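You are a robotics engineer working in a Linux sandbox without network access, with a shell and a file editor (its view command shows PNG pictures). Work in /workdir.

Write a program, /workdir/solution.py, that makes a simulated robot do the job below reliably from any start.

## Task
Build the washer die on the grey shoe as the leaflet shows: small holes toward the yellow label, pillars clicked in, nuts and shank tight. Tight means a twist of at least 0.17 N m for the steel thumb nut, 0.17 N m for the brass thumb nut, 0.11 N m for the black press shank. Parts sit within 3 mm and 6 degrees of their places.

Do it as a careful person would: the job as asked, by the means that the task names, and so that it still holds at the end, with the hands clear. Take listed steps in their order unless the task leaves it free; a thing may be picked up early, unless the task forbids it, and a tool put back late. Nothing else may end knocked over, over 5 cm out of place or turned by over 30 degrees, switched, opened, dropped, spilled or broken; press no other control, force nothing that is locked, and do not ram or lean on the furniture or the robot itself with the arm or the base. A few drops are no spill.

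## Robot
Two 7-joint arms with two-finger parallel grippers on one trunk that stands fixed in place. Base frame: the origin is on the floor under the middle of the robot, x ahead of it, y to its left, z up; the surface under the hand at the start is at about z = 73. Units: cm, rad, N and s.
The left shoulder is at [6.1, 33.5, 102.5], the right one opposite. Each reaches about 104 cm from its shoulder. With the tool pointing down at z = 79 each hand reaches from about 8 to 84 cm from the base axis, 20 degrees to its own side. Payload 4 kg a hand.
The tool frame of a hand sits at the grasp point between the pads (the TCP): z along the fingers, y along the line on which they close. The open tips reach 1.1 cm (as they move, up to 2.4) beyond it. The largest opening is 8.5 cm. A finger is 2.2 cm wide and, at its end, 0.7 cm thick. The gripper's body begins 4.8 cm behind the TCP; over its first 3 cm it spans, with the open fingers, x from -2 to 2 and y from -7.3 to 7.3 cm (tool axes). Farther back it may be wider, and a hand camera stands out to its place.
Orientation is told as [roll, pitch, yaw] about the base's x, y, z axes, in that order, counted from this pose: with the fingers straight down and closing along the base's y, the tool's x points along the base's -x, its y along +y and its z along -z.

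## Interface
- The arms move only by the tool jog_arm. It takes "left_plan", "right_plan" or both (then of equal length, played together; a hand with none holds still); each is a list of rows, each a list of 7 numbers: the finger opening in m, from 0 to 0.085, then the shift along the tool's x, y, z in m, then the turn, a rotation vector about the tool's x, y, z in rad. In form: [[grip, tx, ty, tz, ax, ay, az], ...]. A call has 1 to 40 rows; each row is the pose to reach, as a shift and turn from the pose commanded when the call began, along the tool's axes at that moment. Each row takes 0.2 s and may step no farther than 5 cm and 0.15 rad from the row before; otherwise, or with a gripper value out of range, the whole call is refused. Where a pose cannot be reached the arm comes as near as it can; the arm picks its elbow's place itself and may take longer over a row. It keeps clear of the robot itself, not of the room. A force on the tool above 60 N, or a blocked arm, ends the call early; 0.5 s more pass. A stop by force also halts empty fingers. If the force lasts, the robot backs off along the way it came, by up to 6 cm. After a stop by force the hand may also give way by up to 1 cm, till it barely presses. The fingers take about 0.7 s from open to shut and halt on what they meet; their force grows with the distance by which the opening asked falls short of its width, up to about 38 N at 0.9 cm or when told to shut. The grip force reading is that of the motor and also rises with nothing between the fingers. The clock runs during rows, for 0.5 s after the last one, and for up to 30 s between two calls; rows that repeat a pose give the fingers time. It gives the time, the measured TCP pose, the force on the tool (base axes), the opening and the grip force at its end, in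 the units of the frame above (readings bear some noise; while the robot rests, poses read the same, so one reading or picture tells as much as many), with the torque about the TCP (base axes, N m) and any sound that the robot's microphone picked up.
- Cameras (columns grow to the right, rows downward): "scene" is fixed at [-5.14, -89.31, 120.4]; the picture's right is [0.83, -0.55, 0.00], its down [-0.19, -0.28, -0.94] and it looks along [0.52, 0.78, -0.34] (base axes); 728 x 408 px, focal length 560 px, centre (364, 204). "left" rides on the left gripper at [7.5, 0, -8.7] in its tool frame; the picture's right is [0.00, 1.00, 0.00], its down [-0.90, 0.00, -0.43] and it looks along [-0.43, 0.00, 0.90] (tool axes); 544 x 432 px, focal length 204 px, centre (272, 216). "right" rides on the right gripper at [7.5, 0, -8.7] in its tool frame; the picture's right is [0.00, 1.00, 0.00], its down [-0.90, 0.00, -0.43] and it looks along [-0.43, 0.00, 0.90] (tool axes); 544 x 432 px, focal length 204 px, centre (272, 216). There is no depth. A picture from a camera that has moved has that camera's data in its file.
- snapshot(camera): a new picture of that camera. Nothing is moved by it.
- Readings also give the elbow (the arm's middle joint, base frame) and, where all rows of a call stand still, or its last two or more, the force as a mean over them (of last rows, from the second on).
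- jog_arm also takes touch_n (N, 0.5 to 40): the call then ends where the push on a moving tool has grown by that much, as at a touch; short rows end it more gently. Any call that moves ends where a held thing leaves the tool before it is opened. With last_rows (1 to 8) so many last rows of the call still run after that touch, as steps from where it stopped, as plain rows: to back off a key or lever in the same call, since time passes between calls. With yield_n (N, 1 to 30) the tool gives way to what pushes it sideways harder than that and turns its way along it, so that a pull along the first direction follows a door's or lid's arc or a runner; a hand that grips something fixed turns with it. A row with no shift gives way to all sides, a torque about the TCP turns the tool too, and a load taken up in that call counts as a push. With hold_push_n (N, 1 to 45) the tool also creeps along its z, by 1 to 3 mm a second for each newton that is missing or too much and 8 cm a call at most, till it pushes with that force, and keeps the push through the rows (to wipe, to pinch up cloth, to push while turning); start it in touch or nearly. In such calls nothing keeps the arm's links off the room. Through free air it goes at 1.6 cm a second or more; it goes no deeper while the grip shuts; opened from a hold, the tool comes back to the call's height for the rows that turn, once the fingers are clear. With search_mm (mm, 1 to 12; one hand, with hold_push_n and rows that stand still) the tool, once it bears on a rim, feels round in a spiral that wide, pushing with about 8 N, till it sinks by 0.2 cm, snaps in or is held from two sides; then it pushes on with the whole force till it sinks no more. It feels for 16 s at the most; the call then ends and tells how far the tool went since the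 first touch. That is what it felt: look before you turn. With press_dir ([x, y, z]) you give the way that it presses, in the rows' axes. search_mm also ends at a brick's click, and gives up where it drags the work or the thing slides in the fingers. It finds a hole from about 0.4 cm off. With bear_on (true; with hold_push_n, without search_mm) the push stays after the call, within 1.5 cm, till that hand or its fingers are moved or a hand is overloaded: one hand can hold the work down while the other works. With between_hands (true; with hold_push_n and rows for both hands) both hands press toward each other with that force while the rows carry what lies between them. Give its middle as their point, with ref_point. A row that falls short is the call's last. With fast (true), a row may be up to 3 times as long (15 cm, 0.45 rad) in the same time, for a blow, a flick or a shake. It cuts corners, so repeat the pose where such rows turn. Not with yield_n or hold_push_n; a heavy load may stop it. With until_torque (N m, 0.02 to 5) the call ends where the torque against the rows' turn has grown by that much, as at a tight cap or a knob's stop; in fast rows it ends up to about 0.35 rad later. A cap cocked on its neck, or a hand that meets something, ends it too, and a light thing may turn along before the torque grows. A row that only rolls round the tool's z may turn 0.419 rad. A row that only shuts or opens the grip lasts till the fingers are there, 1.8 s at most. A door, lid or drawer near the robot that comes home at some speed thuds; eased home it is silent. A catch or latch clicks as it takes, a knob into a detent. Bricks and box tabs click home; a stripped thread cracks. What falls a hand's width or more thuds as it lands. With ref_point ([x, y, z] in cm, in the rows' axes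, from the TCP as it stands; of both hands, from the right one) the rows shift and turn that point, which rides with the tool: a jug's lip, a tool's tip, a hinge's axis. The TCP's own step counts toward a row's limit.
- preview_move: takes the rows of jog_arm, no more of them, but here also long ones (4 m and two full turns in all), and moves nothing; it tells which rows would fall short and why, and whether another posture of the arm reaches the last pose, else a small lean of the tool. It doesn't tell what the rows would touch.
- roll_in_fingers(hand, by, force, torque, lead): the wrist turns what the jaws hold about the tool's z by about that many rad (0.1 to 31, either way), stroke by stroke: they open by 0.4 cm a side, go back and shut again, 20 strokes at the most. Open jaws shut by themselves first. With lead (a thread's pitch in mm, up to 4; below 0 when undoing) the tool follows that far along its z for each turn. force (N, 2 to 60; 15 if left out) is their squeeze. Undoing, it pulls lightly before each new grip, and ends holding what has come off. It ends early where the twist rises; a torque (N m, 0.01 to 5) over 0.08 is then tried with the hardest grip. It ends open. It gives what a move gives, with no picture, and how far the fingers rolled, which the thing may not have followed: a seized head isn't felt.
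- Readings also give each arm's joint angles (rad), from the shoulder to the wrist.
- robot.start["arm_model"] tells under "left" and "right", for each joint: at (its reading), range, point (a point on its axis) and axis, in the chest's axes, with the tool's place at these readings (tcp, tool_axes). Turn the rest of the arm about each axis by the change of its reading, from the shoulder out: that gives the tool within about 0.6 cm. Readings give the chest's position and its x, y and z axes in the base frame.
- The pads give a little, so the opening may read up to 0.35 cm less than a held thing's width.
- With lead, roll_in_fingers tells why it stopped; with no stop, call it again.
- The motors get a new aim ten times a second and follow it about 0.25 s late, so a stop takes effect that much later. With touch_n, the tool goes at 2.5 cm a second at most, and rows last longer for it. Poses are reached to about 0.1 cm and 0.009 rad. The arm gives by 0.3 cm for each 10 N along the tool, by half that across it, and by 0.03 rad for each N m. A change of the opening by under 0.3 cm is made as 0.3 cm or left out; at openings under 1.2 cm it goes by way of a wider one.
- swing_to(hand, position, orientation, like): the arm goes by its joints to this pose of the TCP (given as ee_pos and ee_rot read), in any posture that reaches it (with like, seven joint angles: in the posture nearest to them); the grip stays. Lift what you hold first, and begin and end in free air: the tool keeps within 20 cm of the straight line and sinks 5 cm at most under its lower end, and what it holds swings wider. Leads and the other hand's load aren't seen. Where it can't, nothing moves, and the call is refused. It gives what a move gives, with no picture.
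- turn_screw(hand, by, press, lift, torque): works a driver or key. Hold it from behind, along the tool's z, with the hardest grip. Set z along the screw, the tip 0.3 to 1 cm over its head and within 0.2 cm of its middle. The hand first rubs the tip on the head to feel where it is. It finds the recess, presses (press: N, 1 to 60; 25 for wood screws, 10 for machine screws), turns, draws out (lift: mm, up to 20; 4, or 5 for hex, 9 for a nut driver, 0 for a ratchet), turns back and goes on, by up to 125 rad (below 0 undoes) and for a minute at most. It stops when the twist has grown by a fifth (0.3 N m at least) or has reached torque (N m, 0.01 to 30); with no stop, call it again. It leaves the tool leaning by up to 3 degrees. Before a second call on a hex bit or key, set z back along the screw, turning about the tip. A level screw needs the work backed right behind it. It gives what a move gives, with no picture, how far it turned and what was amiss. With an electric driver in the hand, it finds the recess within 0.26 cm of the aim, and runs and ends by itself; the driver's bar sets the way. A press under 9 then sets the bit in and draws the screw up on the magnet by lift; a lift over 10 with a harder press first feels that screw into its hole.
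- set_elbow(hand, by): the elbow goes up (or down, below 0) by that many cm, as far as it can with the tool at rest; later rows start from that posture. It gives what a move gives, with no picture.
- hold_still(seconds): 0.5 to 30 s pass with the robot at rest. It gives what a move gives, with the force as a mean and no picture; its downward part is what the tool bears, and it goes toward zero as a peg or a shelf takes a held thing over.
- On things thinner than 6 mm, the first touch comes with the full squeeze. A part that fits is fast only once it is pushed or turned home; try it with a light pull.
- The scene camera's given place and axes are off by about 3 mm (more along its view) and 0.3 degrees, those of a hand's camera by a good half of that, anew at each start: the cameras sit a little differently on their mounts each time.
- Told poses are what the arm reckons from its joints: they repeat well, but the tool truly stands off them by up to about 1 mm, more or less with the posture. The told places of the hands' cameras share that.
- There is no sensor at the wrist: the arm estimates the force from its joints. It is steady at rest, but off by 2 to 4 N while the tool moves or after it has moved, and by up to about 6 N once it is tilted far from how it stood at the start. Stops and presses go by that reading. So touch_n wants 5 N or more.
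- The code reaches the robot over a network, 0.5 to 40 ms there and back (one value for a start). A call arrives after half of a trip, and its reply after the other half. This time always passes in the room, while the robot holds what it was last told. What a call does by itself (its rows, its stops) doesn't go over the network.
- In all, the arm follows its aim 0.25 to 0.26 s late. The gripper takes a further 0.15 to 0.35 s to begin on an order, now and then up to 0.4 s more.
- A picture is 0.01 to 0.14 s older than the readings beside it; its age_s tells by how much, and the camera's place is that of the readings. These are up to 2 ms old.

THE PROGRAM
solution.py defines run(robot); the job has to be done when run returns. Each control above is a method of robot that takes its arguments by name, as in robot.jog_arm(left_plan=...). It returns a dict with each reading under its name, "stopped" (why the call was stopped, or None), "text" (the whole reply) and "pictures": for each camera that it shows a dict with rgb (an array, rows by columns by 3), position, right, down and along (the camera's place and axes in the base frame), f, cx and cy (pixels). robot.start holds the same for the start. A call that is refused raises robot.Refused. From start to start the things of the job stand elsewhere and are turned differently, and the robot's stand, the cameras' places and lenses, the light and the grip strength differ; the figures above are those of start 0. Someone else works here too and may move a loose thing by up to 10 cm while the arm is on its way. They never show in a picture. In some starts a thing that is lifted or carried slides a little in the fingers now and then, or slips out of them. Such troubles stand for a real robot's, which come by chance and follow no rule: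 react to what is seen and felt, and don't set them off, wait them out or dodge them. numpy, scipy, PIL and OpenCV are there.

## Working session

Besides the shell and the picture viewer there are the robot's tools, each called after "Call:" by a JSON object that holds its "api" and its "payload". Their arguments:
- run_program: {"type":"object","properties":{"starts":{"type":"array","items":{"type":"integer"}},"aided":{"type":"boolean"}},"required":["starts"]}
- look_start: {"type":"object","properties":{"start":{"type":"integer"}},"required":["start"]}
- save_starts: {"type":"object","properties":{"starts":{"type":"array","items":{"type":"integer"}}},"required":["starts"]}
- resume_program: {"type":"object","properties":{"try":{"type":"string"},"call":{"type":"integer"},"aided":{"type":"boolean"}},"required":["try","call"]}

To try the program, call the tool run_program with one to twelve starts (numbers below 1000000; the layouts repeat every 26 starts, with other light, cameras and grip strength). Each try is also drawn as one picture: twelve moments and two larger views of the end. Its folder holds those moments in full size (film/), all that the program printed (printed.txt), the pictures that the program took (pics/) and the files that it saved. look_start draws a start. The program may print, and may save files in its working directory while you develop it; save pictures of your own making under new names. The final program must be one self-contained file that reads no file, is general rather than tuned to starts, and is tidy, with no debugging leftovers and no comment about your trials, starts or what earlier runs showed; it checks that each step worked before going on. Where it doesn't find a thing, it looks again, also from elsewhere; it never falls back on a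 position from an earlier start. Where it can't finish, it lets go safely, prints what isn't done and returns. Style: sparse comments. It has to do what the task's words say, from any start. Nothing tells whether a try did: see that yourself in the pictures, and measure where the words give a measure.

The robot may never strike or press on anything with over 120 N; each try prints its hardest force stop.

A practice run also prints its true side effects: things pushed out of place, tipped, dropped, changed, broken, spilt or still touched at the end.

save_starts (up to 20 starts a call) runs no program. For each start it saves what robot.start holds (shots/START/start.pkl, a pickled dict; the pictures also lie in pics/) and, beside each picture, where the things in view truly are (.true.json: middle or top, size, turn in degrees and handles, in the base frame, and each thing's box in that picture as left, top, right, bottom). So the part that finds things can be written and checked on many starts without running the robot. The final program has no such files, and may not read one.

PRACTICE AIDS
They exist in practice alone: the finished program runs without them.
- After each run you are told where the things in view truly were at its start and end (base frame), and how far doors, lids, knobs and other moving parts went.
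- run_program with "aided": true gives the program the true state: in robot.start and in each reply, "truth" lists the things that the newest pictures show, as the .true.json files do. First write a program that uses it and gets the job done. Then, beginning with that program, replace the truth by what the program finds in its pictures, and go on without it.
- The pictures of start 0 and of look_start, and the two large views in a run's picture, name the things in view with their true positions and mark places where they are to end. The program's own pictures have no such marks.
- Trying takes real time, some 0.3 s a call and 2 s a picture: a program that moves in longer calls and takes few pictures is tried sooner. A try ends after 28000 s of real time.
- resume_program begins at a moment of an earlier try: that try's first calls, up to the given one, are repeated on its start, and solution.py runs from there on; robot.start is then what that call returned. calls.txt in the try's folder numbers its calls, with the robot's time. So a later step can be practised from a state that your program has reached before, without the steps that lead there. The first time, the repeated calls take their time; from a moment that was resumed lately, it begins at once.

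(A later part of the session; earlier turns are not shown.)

Call:
{"api": "run_program", "payload": {"starts": [0,1,2,3,4,5,6,7,9,10,11,12], "aided": true}}

```text
start 0: the program ran to its end; ended at 2380 s after 790 calls; force stops 0; side effects: none; picture: runs/010_start0/film.png
truly, at the start (base frame, cm): steel die plate middle [31.6, 13.8, 73.6], turned 159.0 degrees; small die ring middle [70.1, -50.4, 73.6], turned 115.0 degrees; large die ring middle [65.6, -41.0, 74.5], turned 171.0 degrees; blue stripper plate middle [56.4, 26.7, 73.5], turned 85.0 degrees; long punch plate middle [68.7, 28.4, 75.1], turned -93.0 degrees; green spacer plate middle [43.4, -14.4, 73.4], turned 126.0 degrees; red top plate middle [45.4, 30.7, 73.6], turned -88.0 degrees; small round punch middle [59.1, -48.3, 75.4], turned -27.0 degrees; large round punch middle [38.2, -24.4, 75.4], turned 0.0 degrees; yellow die spring middle [42.5, -1.2, 75.0], turned 169.0 degrees; brass guide bush middle [43.5, -39.9, 75.0], turned 110.0 degrees; yellow die spring middle [66.8, -13.2, 75.0], turned 2.0 degrees; brass guide bush middle [31.1, -24.5, 75.0], turned 78.0 degrees; steel thumb nut middle [51.9, -19.2, 74.6], turned 58.0 degrees; brass thumb nut middle [70.7, -5.0, 73.7], turned 90.0 degrees; guide pillar middle [70.0, -20.0, 78.9], turned -90.0 degrees
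truly, at the end (base frame, cm): steel die plate middle [57.2, -1.0, 75.8], turned -90.0 degrees; blue stripper plate middle [57.2, -1.0, 76.9], turned -90.0 degrees; long punch plate middle [57.2, -1.0, 81.9], turned -90.0 degrees; green spacer plate middle [57.2, -1.0, 81.4], turned -90.0 degrees; red top plate middle [57.2, -1.0, 82.4], turned 90.0 degrees; small round punch middle [55.8, -1.0, 79.3], turned 141.0 degrees; large round punch middle [58.1, -1.0, 79.3], turned 137.0 degrees; yellow die spring middle [57.1, -9.0, 77.2], turned 169.0 degrees; brass guide bush middle [57.2, 7.0, 81.2], turned -40.0 degrees; yellow die spring middle [57.2, 7.0, 77.2], turned -102.0 degrees; brass guide bush middle [57.2, -9.0, 81.2], turned 112.0 degrees; steel thumb nut middle [57.2, 3.0, 78.1], turned -170.0 degrees; brass thumb nut middle [57.2, -5.0, 83.7], turned 74.0 degrees; guide pillar middle [57.2, -9.0, 78.6], turned 89.0 degrees; steel thumb nut middle [57.2, -5.0, 78.1], turned -107.0 degrees; brass thumb nut middle [57.2, 3.0, 83.7], turned 15.0 degrees
The die is built.

start 1: the simulator could not run this start; take another

start 2: the program ran to its end; ended at 6246 s after 2687 calls; force stops 0; side effects: none; picture: runs/010_start2/film.png
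truly, at the start (base frame, cm): steel die plate middle [50.5, 42.9, 73.6], turned 3.0 degrees; small die ring middle [59.1, -23.6, 74.5], turned 101.0 degrees; large die ring middle [51.1, -14.5, 74.5], turned -165.0 degrees; blue stripper plate middle [42.5, 31.1, 73.5], turned 147.0 degrees; long punch plate middle [71.2, 42.4, 75.1], turned -87.0 degrees; green spacer plate middle [69.1, 15.9, 73.4], turned 68.0 degrees; red top plate middle [63.5, 39.7, 73.6], turned -90.0 degrees; small round punch middle [68.4, 24.3, 75.4], turned 154.0 degrees; large round punch middle [58.6, -36.6, 75.4], turned 157.0 degrees; yellow die spring middle [54.7, 2.0, 75.0], turned -45.0 degrees; brass guide bush middle [34.8, -17.4, 75.0], turned -171.0 degrees; yellow die spring middle [69.2, 5.6, 75.0], turned 8.0 degrees; brass guide bush middle [53.1, -27.5, 75.9], turned -78.0 degrees; steel thumb nut middle [63.3, -19.7, 74.6], turned 154.0 degrees; brass thumb nut middle [31.3, -3.8, 73.7], turned 146.0 degrees; guide pillar middle [70.2, -6.9, 78.9], turned -90.0 degrees
truly, at the end (base frame, cm): steel die plate middle [57.2, 14.0, 75.8], turned -90.0 degrees; blue stripper plate middle [57.2, 14.0, 76.9], turned -90.0 degrees; long punch plate middle [71.2, 42.4, 75.1], turned -87.0 degrees; green spacer plate middle [69.1, 15.9, 73.4], turned 68.0 degrees; red top plate middle [63.5, 39.7, 73.6], turned -90.0 degrees; small round punch middle [68.4, 24.3, 75.4], turned 154.0 degrees; large round punch middle [58.6, -36.6, 75.4], turned 157.0 degrees; yellow die spring middle [54.7, 2.0, 75.0], turned -45.0 degrees; brass guide bush middle [34.8, -17.4, 75.0], turned -171.0 degrees; brass guide bush middle [53.1, -27.5, 75.9], turned -78.0 degrees; steel thumb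 nut middle [57.2, 18.0, 78.1], turned -105.0 degrees; brass thumb nut middle [31.3, -3.8, 73.7], turned 146.0 degrees; guide pillar middle [55.9, 21.1, 79.4], turned -172.0 degrees; steel thumb nut middle [57.2, 10.0, 78.1], turned 125.0 degrees; brass thumb nut middle [71.4, 0.6, 73.7], turned 168.0 degrees; guide pillar middle [57.2, 6.0, 78.6], turned -177.0 degrees
Stopped: the guide pillar went wrong too often
Not done: guide pillar, die spring, die spring, guide bush, guide bush, punch plate, large punch, small punch, spacer plate, top plate, brass thumb nut, brass thumb nut, press shank

start 3: the program ran to its end; ended at 2874 s after 1036 calls; force stops 0; side effects: none; picture: runs/010_start3/film.png
truly, at the start (base frame, cm): steel die plate middle [39.4, -4.0, 73.6], turned 169.0 degrees; small die ring middle [36.3, -42.4, 73.6], turned -13.0 degrees; large die ring middle [76.5, -47.0, 73.6], turned -144.0 degrees; blue stripper plate middle [46.8, 26.9, 73.5], turned -1.0 degrees; long punch plate middle [69.7, 22.9, 75.1], turned -93.0 degrees; green spacer plate middle [67.6, -6.4, 73.4], turned 109.0 degrees; red top plate middle [60.0, 16.9, 73.6], turned 94.0 degrees; small round punch middle [52.0, -41.2, 76.3], turned -120.0 degrees; large round punch middle [63.8, -29.4, 76.3], turned -87.0 degrees; yellow die spring middle [75.1, -10.6, 75.0], turned 111.0 degrees; brass guide bush middle [44.2, -9.7, 75.0], turned 58.0 degrees; yellow die spring middle [68.5, -54.8, 75.0], turned 36.0 degrees; brass guide bush middle [37.2, -16.7, 75.0], turned -172.0 degrees; steel thumb nut middle [44.7, -22.4, 73.7], turned -26.0 degrees; brass thumb nut middle [84.6, -38.6, 73.7], turned 49.0 degrees; guide pillar middle [70.0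, -25.0, 78.9], turned -90.0 degrees
truly, at the end (base frame, cm): long punch plate middle [57.2, -6.0, 81.9], turned -90.0 degrees; red top plate middle [57.2, -6.0, 82.4], turned -90.0 degrees; large round punch middle [58.1, -6.0, 79.3], turned 39.0 degrees; yellow die spring middle [57.1, -14.0, 77.2], turned -9.0 degrees; brass guide bush middle [57.2, 2.0, 81.2], turned 116.0 degrees; yellow die spring middle [57.2, 2.0, 77.2], turned -64.0 degrees; brass guide bush middle [57.2, -14.0, 81.2], turned 52.0 degrees; brass thumb nut middle [57.2, -10.0, 83.7], turned -10.0 degrees; guide pillar middle [57.2, 2.0, 78.6], turned -135.0 degrees; guide pillar middle [57.2, -14.0, 78.6], turned 15.0 degrees; black press shank middle [57.2, -6.0, 84.6], turned -130.0 degrees; die parts board middle [61.2, -35.5, 74.4], turned -90.0 degrees
The die is built.

start 4: the simulator could not run this start; take another

start 5: the program ran to its end; ended at 2201 s after 855 calls; force stops 0; side effects: none; picture: runs/010_start5/film.png
truly, at the start (base frame, cm): steel die plate middle [43.6, 32.1, 73.6], turned 100.0 degrees; small die ring middle [62.7, -14.1, 74.5], turned -68.0 degrees; large die ring middle [37.0, -7.9, 73.6], turned 126.0 degrees; blue stripper plate middle [39.5, 51.6, 73.5], turned -5.0 degrees; long punch plate middle [69.2, 32.5, 75.1], turned 99.0 degrees; green spacer plate middle [41.9, 13.8, 73.4], turned 166.0 degrees; red top plate middle [58.4, 42.9, 73.6], turned 75.0 degrees; small round punch middle [53.3, -11.7, 76.3], turned 160.0 degrees; large round punch middle [50.9, -29.0, 76.3], turned -12.0 degrees; yellow die spring middle [43.9, -23.4, 75.0], turned -173.0 degrees; brass guide bush middle [68.9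, 4.5, 75.0], turned -74.0 degrees; yellow die spring middle [46.4, -18.0, 74.2], turned 97.0 degrees; brass guide bush middle [80.5, -18.8, 75.0], turned -54.0 degrees; steel thumb nut middle [43.0, -2.9, 73.7], turned 3.0 degrees; brass thumb nut middle [41.5, 2.5, 73.7], turned -63.0 degrees; guide pillar middle [70.0, -10.0, 78.9], turned -90.0 degrees
truly, at the end (base frame, cm): steel die plate middle [57.2, 9.0, 75.8], turned -90.0 degrees; blue stripper plate middle [57.2, 9.0, 76.9], turned -90.0 degrees; long punch plate middle [50.8, 11.8, 82.3], turned -139.0 degrees; green spacer plate middle [41.9, 13.8, 73.4], turned 166.0 degrees; red top plate middle [58.4, 42.9, 73.6], turned 75.0 degrees; small round punch middle [53.3, -11.7, 76.3], turned 161.0 degrees; large round punch middle [50.9, -29.0, 76.3], turned -12.0 degrees; yellow die spring middle [57.2, 1.0, 77.2], turned 127.0 degrees; brass thumb nut middle [41.5, 2.5, 73.7], turned -63.0 degrees; brass thumb nut middle [47.8, -34.1, 73.7], turned 34.0 degrees; black press shank middle [79.0, -33.2, 74.2], turned -49.0 degrees; orange washer pack middle [47.0, -68.5, 74.8], turned 0.0 degrees; green anchor pack middle [41.0, -76.5, 74.8], turned 3.0 degrees; yellow nut pack middle [53.5, -76.5, 74.8], turned -3.0 degrees
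Stopped: the punch plate was not found
Not done: punch plate, large punch, small punch, spacer plate, top plate, brass thumb nut, brass thumb nut, press shank

start 6: the simulator could not run this start; take another

start 7: the program ran to its end; ended at 2604 s after 950 calls; force stops 0; side effects: none; picture: runs/010_start7/film.png
truly, at the start (base frame, cm): steel die plate middle [53.3, 30.1, 73.6], turned -95.0 degrees; small die ring middle [80.7, 11.3, 73.6], turned 80.0 degrees; large die ring middle [63.3, -3.2, 74.2], turned 71.0 degrees; blue stripper plate middle [48.5, 44.4, 73.5], turned 85.0 degrees; long punch plate middle [75.7, 37.4, 75.1], turned -96.0 degrees; green spacer plate middle [74.0, 15.0, 73.4], turned 73.0 degrees; red top plate middle [63.6, 37.3, 73.6], turned -98.0 degrees; small round punch middle [39.8, -22.8, 75.4], turned 177.0 degrees; large round punch middle [81.1, -21.4, 75.4], turned 32.0 degrees; yellow die spring middle [88.8, -22.4, 75.0], turned -172.0 degrees; brass guide bush middle [71.3, -37.1, 75.0], turned 144.0 degrees; yellow die spring middle [50.5, 12.4, 75.0], turned -6.0 degrees; brass guide bush middle [35.0, -13.8, 75.0], turned 154.0 degrees; steel thumb nut middle [37.9, 0.2, 73.7], turned 160.0 degrees; brass thumb nut middle [52.5, -6.8, 73.7], turned -56.0 degrees; guide pillar middle [75.0, -10.0, 78.9], turned -90.0 degrees
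truly, at the end (base frame, cm): steel die plate middle [62.2, 9.0, 75.8], turned -90.0 degrees; blue stripper plate middle [62.2, 9.1, 76.9], turned -90.0 degrees; long punch plate middle [62.2, 9.1, 81.9], turned -90.0 degrees; green spacer plate middle [62.2, 9.0, 81.4], turned -90.0 degrees; red top plate middle [62.2, 9.0, 82.4], turned -90.0 degrees; yellow die spring middle [62.2, 1.1, 77.2], turned -123.0 degrees; brass guide bush middle [62.2, 1.0, 81.2], turned 159.0 degrees; brass guide bush middle [62.2, 17.0, 81.2], turned 153.0 degrees; brass thumb nut middle [62.2, 5.1, 83.7], turned -86.0 degrees; guide pillar middle [62.2, 17.0, 78.6], turned -75.0 degrees; brass thumb nut middle [62.2, 13.1, 83.7], turned -3.0 degrees; guide pillar middle [62.2, 1.0, 78.6], turned 149.0 degrees; black press shank middle [62.2, 9.0, 84.6], turned -71.0 degrees; orange washer pack middle [52.0, -68.5, 74.8], turned 0.0 degrees; green anchor pack middle [46.0, -76.5, 74.8], turned 3.0 degrees
The die is built.

start 9: the program ran to its end; ended at 2274 s after 735 calls; force stops 0; side effects: none; picture: runs/010_start9/film.png
truly, at the start (base frame, cm): steel die plate middle [41.7, 5.7, 73.6], turned 80.0 degrees; small die ring middle [66.0, -34.7, 74.5], turned 18.0 degrees; large die ring middle [66.2, -2.4, 73.6], turned -30.0 degrees; blue stripper plate middle [39.5, 24.4, 73.5], turned 108.0 degrees; long punch plate middle [68.1, 28.1, 75.1], turned -84.0 degrees; green spacer plate middle [69.4, 10.6, 73.4], turned -81.0 degrees; red top plate middle [50.1, 45.2, 73.6], turned 22.0 degrees; small round punch middle [70.7, -3.9, 75.4], turned -135.0 degrees; large round punch middle [54.6, -38.4, 76.3], turned -52.0 degrees; yellow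 die spring middle [68.0, 10.7, 75.8], turned -121.0 degrees; brass guide bush middle [41.7, -25.5, 75.0], turned 119.0 degrees; yellow die spring middle [65.6, -8.6, 75.0], turned -53.0 degrees; brass guide bush middle [78.9, -15.3, 75.0], turned -87.0 degrees; steel thumb nut middle [52.9, -15.2, 74.6], turned -55.0 degrees; brass thumb nut middle [72.7, -8.4, 73.7], turned -153.0 degrees; guide pillar middle [70.0, -15.0, 78.9], turned -90.0 degrees
truly, at the end (base frame, cm): steel die plate middle [57.2, 4.1, 75.8], turned -90.0 degrees; blue stripper plate middle [57.2, 4.1, 76.9], turned -90.0 degrees; long punch plate middle [57.2, 4.1, 81.9], turned -90.0 degrees; green spacer plate middle [57.2, 4.0, 81.4], turned -90.0 degrees; red top plate middle [57.2, 4.1, 82.4], turned 90.0 degrees; small round punch middle [55.8, 4.1, 79.3], turned 77.0 degrees; large round punch middle [58.1, 4.0, 79.3], turned 83.0 degrees; yellow die spring middle [57.2, 12.1, 77.2], turned -120.0 degrees; brass guide bush middle [57.2, -4.0, 81.2], turned -165.0 degrees; yellow die spring middle [57.2, -4.0, 77.2], turned -54.0 degrees; brass guide bush middle [57.2, 12.0, 81.2], turned -44.0 degrees; steel thumb nut middle [57.2, 0.0, 78.1], turned 91.0 degrees; brass thumb nut middle [57.2, 8.1, 83.7], turned -60.0 degrees; guide pillar middle [57.2, 12.0, 78.6], turned -61.0 degrees; steel thumb nut middle [57.2, 8.0, 78.1], turned 149.0 degrees; brass thumb nut middle [57.2, 0.1, 83.7], turned -134.0 degrees
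The die is built.

start 10: the program ran to its end; ended at 3232 s after 1121 calls; force stops 0; side effects: none; picture: runs/010_start10/film.png
truly, at the start (base frame, cm): steel die plate middle [48.9, 14.2, 73.6], turned 149.0 degrees; small die ring middle [50.0, -4.1, 73.6], turned 58.0 degrees; large die ring middle [62.7, -28.6, 74.5], turned -126.0 degrees; blue stripper plate middle [58.7, 45.0, 73.5], turned -38.0 degrees; long punch plate middle [74.0, 37.5, 75.1], turned -99.0 degrees; green spacer plate middle [74.2, 21.0, 73.4], turned 2.0 degrees; red top plate middle [55.6, 31.9, 73.6], turned -19.0 degrees; small round punch middle [56.5, 6.6, 75.4], turned -50.0 degrees; large round punch middle [38.5, -14.0, 75.4], turned -55.0 degrees; yellow die spring middle [70.6, 1.5, 75.0], turned -23.0 degrees; brass guide bush middle [40.9, -24.4, 75.0], turned 138.0 degrees; yellow die spring middle [57.3, -4.3, 74.3], turned 180.0 degrees; brass guide bush middle [48.4, -39.6, 75.0], turned -49.0 degrees; steel thumb nut middle [89.5, -12.6, 73.7], turned -133.0 degrees; brass thumb nut middle [62.7, -11.3, 74.6], turned 109.0 degrees; guide pillar middle [75.0, -10.0, 78.9], turned -90.0 degrees
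truly, at the end (base frame, cm): steel die plate middle [62.2, 9.0, 75.8], turned -90.0 degrees; blue stripper plate middle [62.2, 9.0, 76.9], turned -90.0 degrees; long punch plate middle [62.2, 9.0, 81.9], turned -90.0 degrees; green spacer plate middle [62.2, 9.0, 81.4], turned -90.0 degrees; red top plate middle [62.2, 9.0, 82.4], turned 90.0 degrees; yellow die spring middle [62.2, 1.1, 77.2], turned -68.0 degrees; yellow die spring middle [62.2, 17.0, 77.2], turned 125.0 degrees; brass guide bush middle [62.2, 17.0, 81.2], turned -154.0 degrees; brass thumb nut middle [62.2, 5.0, 83.7], turned -144.0 degrees; guide pillar middle [62.2, 17.0, 78.6], turned -75.0 degrees; brass thumb nut middle [62.2, 13.0, 83.7], turned 14.0 degrees; black press shank middle [76.3, -33.9, 75.1], turned 90.0 degrees; orange washer pack middle [52.0, -68.5, 74.8], turned 0.0 degrees; green anchor pack middle [46.0, -76.5, 74.8], turned 3.0 degrees
Stopped: the press shank was not found
Not done: press shank

start 11: the simulator could not run this start; take another

start 12: the simulator could not run this start; take another
```

```bash
cd /workdir; for s in 0 1 2 3 4 5 6 7 9 10 11 12; do d=runs/010_start$s; echo "== $s $(ls $d 2>/dev/null | tr '\n' ' ')"; [ -f $d/log.txt ] && { grep "^    #" $d/log.txt | tail -1 | cut -c1-170; }; done
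```

```text
== 0 calls.txt film film.png log.txt notes.pkl pics printed.txt solution.py 
    #790 5702s l swing  [34.03 46.01 99.99] F [ 0.8 -0.3 -0.7] T [-0.11  0.13  0.07] w 8.51 t 2380 
== 1 log.txt notes.pkl pics printed.txt solution.py 
    #109 look left [ 79.41  55.07 100.86]
== 2 calls.txt film film.png log.txt notes.pkl pics printed.txt solution.py 
    #2686 9269s l swing  [ 34.    46.01 100.01] F [-1.9  2.9  0.5] T [-0.52 -0.39 -0.22] w 8.52 t 6246 
== 3 calls.txt film film.png log.txt notes.pkl pics printed.txt solution.py 
    #1036 6666s l swing  [34.01 45.99 99.96] F [ 0.4  2.1 -1.5] T [-0.25  0.09 -0.24] w 8.51 t 2874 
== 4 log.txt notes.pkl pics printed.txt solution.py 
    #112 look left [ 86.08  48.05 103.67]
== 5 calls.txt film film.png log.txt notes.pkl pics printed.txt solution.py 
    #855 4527s l swing  [34.01 46.02 99.99] F [ 1.4  1.8 -0.5] T [-0.34  0.34  0.13] w 8.52 t 2201 
== 6 log.txt notes.pkl pics printed.txt solution.py 
    #98 328s r swing  [ 75.87 -48.    93.54] F [-0.1  1.5 -1.4] T [-0.18  0.1  -0.02] w 8.53 t 219 
== 7 calls.txt film film.png log.txt notes.pkl pics printed.txt solution.py 
    #950 6222s r swing  [ 34.   -46.   100.03] F [ 0.9 -1.7 -0.1] T [0.31 0.13 0.13] w 3.35 t 2604 
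== 9 calls.txt film film.png log.txt notes.pkl pics printed.txt solution.py 
    #735 5481s l swing  [ 33.96  45.98 100.04] F [ 0.   0.2 -1.2] T [-0.12  0.05 -0.15] w 8.53 t 2274 
== 10 calls.txt film film.png log.txt notes.pkl pics printed.txt solution.py 
    #1121 6476s l swing  [ 34.02  45.95 100.  ] F [ 0.4 -2.1 -0.3] T [0.46 0.13 0.01] w 8.51 t 3232 
== 11 log.txt notes.pkl pics printed.txt solution.py 
    #97 306s r swing  [ 83.88 -31.98  92.44] F [-0.5  1.2  3.8] T [-0.24  0.18 -0.09] w 8.51 t 204 
== 12 log.txt notes.pkl pics printed.txt solution.py 
    #102 355s r swing  [ 33.96 -46.05 100.02] F [ 1.8 -0.9 -0.5] T [0.26 0.05 0.03] w 8.53 t 211 
```

```bash
cd /workdir && for s in 0 3 7 9 10 5; do echo "== $s"; grep -E "^(LOST|TROUBLE|refused|look failed|gone|search|faint|  PROBE|  pushed)" runs/010_start$s/log.txt | cut -c1-260; done
```

```text
== 0
faint [<large punch [ 38.21 -24.44  75.43] tilt 0 yaw 0.0 s 0.50>, <small punch [ 59.14 -48.25  75.43] tilt 0 yaw -0.0 s 0.49>] missing []
faint [] missing []
LOST the die plate was not between the fingers
search 15 [<die plate [36.64  8.38 73.6 ] tilt 0 yaw 157.6 s 0.70>] missing []
  pushed -0.03 -0.03
  pushed -0.04 -0.02
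  PROBE steel thumb nut turned 0.29 torque [-0.23 -0.19 -0.04] stopped in row 3 (left hand): the torque grew by the amount asked; the commanded pose is now the measured one
  pushed 0.09 -0.04
  pushed 0.11 -0.03
  PROBE brass thumb nut turned 0.23 torque [ 0.37 -0.03 -0.07] stopped in row 3 (right hand): the torque grew by the amount asked; the commanded pose is now the measured one
  PROBE press shank turned 0.46 torque [ 0.12  0.17 -0.09] stopped in row 3 (right hand): the torque grew by the amount asked; the commanded pose is now the measured one
== 3
faint [] missing []
  pushed -0.02 -0.02
TROUBLE the small die ring did not go in
  pushed -0.01 -0.01
  pushed -0.02 0.01
LOST the stripper plate slipped out
search 15 [<stripper plate [47.43 26.69 73.5 ] tilt 0 yaw 8.2 s 0.79>] missing []
  PROBE steel thumb nut turned 0.46 torque [ 0.21 -0.21 -0.05] stopped in row 2 (left hand): the torque grew by the amount asked; the commanded pose is now the measured one
LOST the steel thumb nut was not between the fingers
search 15 [<steel thumb nut [ 62.97 -45.37  74.6 ] tilt 0 yaw 0.0 s 0.77>] missing []
  pushed 0.11 0.0
  pushed 0.12 0.02
LOST the die spring slipped out
search 15 [<die spring [ 65.43 -40.78  75.12] tilt 90 yaw -177.3 s 0.70>] missing []
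TROUBLE the large punch did not go in
LOST the brass thumb nut slipped out
search 15 [<brass thumb nut [ 57.93 -24.83  74.6 ] tilt 0 yaw -0.0 s 0.70>] missing []
  PROBE brass thumb nut turned 0.46 torque [ 0.11  0.1  -0.26] stopped in row 3 (right hand): the torque grew by the amount asked; the commanded pose is now the measured one
  PROBE press shank turned 0.17 torque [-0.02 -0.03  0.01] stopped in row 2 (right hand): the torque grew by the amount asked; the commanded pose is now the measured one
== 7
faint [<small punch [ 39.85 -22.72  75.43] tilt 0 yaw -0.0 s 0.36>] missing []
faint [<small punch [ 39.87 -22.72  75.43] tilt 0 yaw -0.0 s 0.34>] missing []
  pushed 0.02 0.02
  pushed 0.03 0.04
  PROBE steel thumb nut turned 0.29 torque [ 0.1  -0.03 -0.05] stopped in row 3 (left hand): the torque grew by the amount asked; the commanded pose is now the measured one
TROUBLE the guide pillar did not go in
TROUBLE the spot is not free
TROUBLE the spot is not free
TROUBLE the spot is not free
TROUBLE the spot is not free
TROUBLE the spot is not free
TROUBLE the spot is not free
TROUBLE the spot is not free
TROUBLE the spot is not free
TROUBLE the spot is not free
TROUBLE the spot is not free
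LOST the guide pillar slipped out
search 15 [<guide pillar [ 41.48 -34.7   78.  ] tilt 0 yaw -0.0 s 0.50>] missing []
faint [<small punch [ 39.87 -22.72  75.43] tilt 0 yaw -0.0 s 0.34>] missing []
faint [<small punch [ 39.9  -22.75  75.43] tilt 0 yaw 0.0 s 0.43>] missing []
  pushed 0.15 0.02
  pushed 0.12 0.01
  PROBE brass thumb nut turned 0.63 torque [-0.23  0.06 -0.07] stopped in row 3 (left hand): the torque grew by the amount asked; the commanded pose is now the measured one
  PROBE press shank turned 0.52 torque [ 0.05  0.01 -0.11] stopped in row 3 (left hand): the torque grew by the amount asked; the commanded pose is now the measured one
== 9
faint [<spacer plate [69.5  10.65 73.4 ] tilt 0 yaw 99.5 s 0.42>] missing []
faint [] missing []
  pushed 0.1 0.11
  pushed 0.11 0.11
  PROBE steel thumb nut turned 0.11 torque [ 0.13 -0.04 -0.19] stopped in row 2 (right hand): the torque grew by the amount asked; the commanded pose is now the measured one
  pushed 0.21 0.11
  pushed 0.23 0.1
  PROBE brass thumb nut turned 1.21 torque [-0.44  0.13 -0.18] stopped in row 4 (right hand): the torque grew by the amount asked; the commanded pose is now the measured one
  PROBE press shank turned 0.34 torque [-0.02 -0.01 -0.14] stopped in row 2 (right hand): the torque grew by the amount asked; the commanded pose is now the measured one
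== 10
faint [<large punch [ 38.5  -13.94  75.43] tilt 0 yaw 0.0 s 0.47>, <small punch [56.53  6.59 75.43] tilt 0 yaw 0.0 s 0.40>, <press shank [ 72.54 -54.4   74.2 ] tilt 90 yaw -157.6 s 0.18>, <press shank [ 45.96 -58.67  74.2 ] tilt 90 yaw -85.6 s 0.17>] missing [
faint [<large punch [ 38.52 -13.97  75.43] tilt 0 yaw -0.0 s 0.50>, <small punch [56.53  6.6  75.43] tilt 0 yaw 0.0 s 0.35>, <press shank [ 82.56 -54.45  74.2 ] tilt 90 yaw -170.1 s 0.14>] missing ['press shank']
faint [<large punch [ 38.52 -13.97  75.43] tilt 0 yaw -0.0 s 0.50>, <small punch [56.53  6.6  75.43] tilt 0 yaw 0.0 s 0.35>, <press shank [ 51.37 -58.83  74.2 ] tilt 90 yaw 88.6 s 0.12>] missing ['press shank']
LOST the die plate was not between the fingers
search 15 [<die plate [48.47 23.36 73.6 ] tilt 0 yaw 146.5 s 0.53>] missing ['press shank']
  pushed -0.02 -0.02
  pushed -0.02 -0.02
gone [<small punch [56.53  6.6  75.43] tilt 0 yaw 0.0 s 0.35>]
search 15 [<small punch [56.54  6.6  75.43] tilt 0 yaw -0.0 s 0.32>] missing ['press shank']
faint [<large punch [ 38.52 -13.97  75.43] tilt 0 yaw -0.0 s 0.50>, <small punch [56.54  6.6  75.43] tilt 0 yaw -0.0 s 0.32>, <press shank [62.38 -7.09 76.43] tilt 0 yaw -0.0 s 0.13>, <press shank [67.65 -7.17 75.52] tilt 0 yaw 0.0 s 0.12>] missing ['press sha
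faint [<large punch [ 38.47 -13.97  75.43] tilt 0 yaw -0.0 s 0.49>, <small punch [56.53  6.58 75.43] tilt 0 yaw -0.0 s 0.33>, <press shank [25.15 -6.27 75.53] tilt 0 yaw 0.0 s 0.25>, <press shank [25.12 -8.66 75.53] tilt 0 yaw 0.0 s 0.22>] missing ['press shan
gone [<small punch [56.53  6.58 75.43] tilt 0 yaw -0.0 s 0.33>]
search 15 [<small punch [56.56  6.56 75.43] tilt 0 yaw 0.0 s 0.34>] missing ['press shank']
faint [<large punch [ 38.49 -13.98  75.44] tilt 0 yaw -0.0 s 0.49>, <small punch [56.56  6.56 75.43] tilt 0 yaw 0.0 s 0.34>, <press shank [67.68 -6.89 75.52] tilt 0 yaw -0.0 s 0.12>, <press shank [62.3  -7.18 76.43] tilt 0 yaw 0.0 s 0.12>] missing ['press shan
faint [<large punch [ 38.49 -13.96  75.43] tilt 0 yaw -0.0 s 0.50>, <small punch [56.53  6.58 75.43] tilt 0 yaw -0.0 s 0.27>, <press shank [25.09 -8.61 75.53] tilt 0 yaw -0.0 s 0.22>, <press shank [25.29 -6.21 75.52] tilt 0 yaw -0.0 s 0.19>] missing ['small pu
search 24 [] missing ['small punch', 'press shank']
search 200 [] missing ['small punch', 'press shank']
faint [<large punch [ 38.49 -13.96  75.43] tilt 0 yaw -0.0 s 0.49>, <small punch [56.53  6.59 75.43] tilt 0 yaw 0.0 s 0.27>, <small punch [ 83.02 -55.93  75.43] tilt 0 yaw 0.0 s 0.12>, <press shank [ 72.52 -54.42  74.2 ] tilt 90 yaw -158.8 s 0.19>, <press shan
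faint [<large punch [ 38.49 -13.95  75.43] tilt 0 yaw -0.0 s 0.49>, <small punch [56.54  6.62 75.43] tilt 0 yaw 0.0 s 0.26>] missing ['small punch', 'press shank']
  PROBE steel thumb nut turned 0.46 torque [0.12 0.04 0.01] stopped in row 3 (right hand): the torque grew by the amount asked; the commanded pose is now the measured one
  pushed 0.06 -0.08
  pushed 0.1 -0.0
search 15 [<small punch [56.51  6.62 75.43] tilt 0 yaw -0.0 s 0.49>] missing ['press shank']
faint [<small punch [56.51  6.62 75.43] tilt 0 yaw -0.0 s 0.49>, <press shank [61.95 20.24 76.03] tilt 0 yaw -0.0 s 0.19>] missing ['press shank']
faint [<small punch [56.52  6.6  75.43] tilt 0 yaw 0.0 s 0.47>] missing ['press shank']
  PROBE brass thumb nut turned 0.17 torque [-0.01 -0.03 -0.04] stopped in row 2 (right hand): the torque grew by the amount asked; the commanded pose is now the measured one
search 15 [] missing ['press shank']
search 24 [] missing ['press shank']
search 200 [] missing ['press shank']
faint [<press shank [ 72.52 -54.42  74.2 ] tilt 90 yaw -140.2 s 0.18>, <press shank [ 45.97 -58.7   74.2 ] tilt 90 yaw -66.4 s 0.18>] missing ['press shank']
faint [] missing ['press shank']
== 5
faint [<large punch [ 50.89 -29.03  76.34] tilt 0 yaw 0.0 s 0.42>, <small punch [ 53.29 -11.74  76.34] tilt 0 yaw -0.0 s 0.42>] missing []
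faint [<large punch [ 50.88 -28.99  76.34] tilt 0 yaw -0.0 s 0.44>, <small punch [ 53.29 -11.72  76.34] tilt 0 yaw -0.0 s 0.44>] missing []
  pushed 0.01 -0.03
  pushed 0.0 0.0
  PROBE steel thumb nut turned 0.4 torque [-0.05  0.16 -0.28] stopped in row 2 (left hand): the torque grew by the amount asked; the commanded pose is now the measured one
  pushed 0.12 -0.0
  pushed 0.12 -0.01
TROUBLE the left arm was stopped on its way
LOST the punch plate slipped out
search 15 [] missing ['punch plate']
search 24 [] missing ['punch plate']
search 200 [] missing ['punch plate']
faint [<large punch [ 50.88 -28.99  76.34] tilt 0 yaw -0.0 s 0.44>, <small punch [ 53.29 -11.72  76.34] tilt 0 yaw -0.0 s 0.44>] missing ['punch plate']
faint [<small punch [ 53.29 -11.71  76.34] tilt 0 yaw -0.0 s 0.49>, <large punch [ 50.88 -28.99  76.34] tilt 0 yaw -0.0 s 0.45>] missing ['punch plate']
search 15 [] missing ['punch plate']
search 24 [] missing ['punch plate']
search 200 [] missing ['punch plate']
faint [<small punch [ 53.29 -11.71  76.34] tilt 0 yaw -0.0 s 0.49>, <large punch [ 50.88 -28.99  76.34] tilt 0 yaw -0.0 s 0.45>] missing ['punch plate']
faint [<large punch [ 50.89 -29.    76.34] tilt 0 yaw -0.0 s 0.47>, <small punch [ 53.29 -11.7   76.34] tilt 0 yaw -0.0 s 0.45>] missing ['punch plate']
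```

```bash
cd /workdir && ls && wc -l src/*.py && ls runs | tail -20 && free -m
```

```text
a1.py
a10.py
a2.py
a3.py
a4.py
a5.py
a6.py
a7.py
a8.py
a9.py
an.py
build.py
dv.py
ed.py
exp1.py
exp2.py
geo.py
kin0.py
lib0.py
m1.py
m2.py
m3.py
m4.py
meas.py
mock.py
mont.py
mount0.pkl
pics
runs
shots
solution.py
src
src_v1
start0
t1.py
t2.py
t3.py
t4.py
t5.py
t6.py
t7.py
t8.py
t9.py
v
   49 src/a_head.py
   91 src/b_solid.py
   89 src/c_view.py
  247 src/d_arm.py
  127 src/e_kinds.py
  133 src/f_fit.py
  135 src/g_find.py
  139 src/h_scene.py
  126 src/i_grasp.py
  250 src/j_robot.py
  182 src/k_plan.py
  342 src/l_job.py
   69 src/z_dbg.py
 1979 total
006_start8
006_start9
007_start0
008_start0
009_start0
009_start1
009_start8
009_start9
010_start0
010_start1
010_start10
010_start11
010_start12
010_start2
010_start3
010_start4
010_start5
010_start6
010_start7
010_start9
               total        used        free      shared  buff/cache   available
Mem:            3984         330        3693          13         170        3654
Swap:              0           0           0
```

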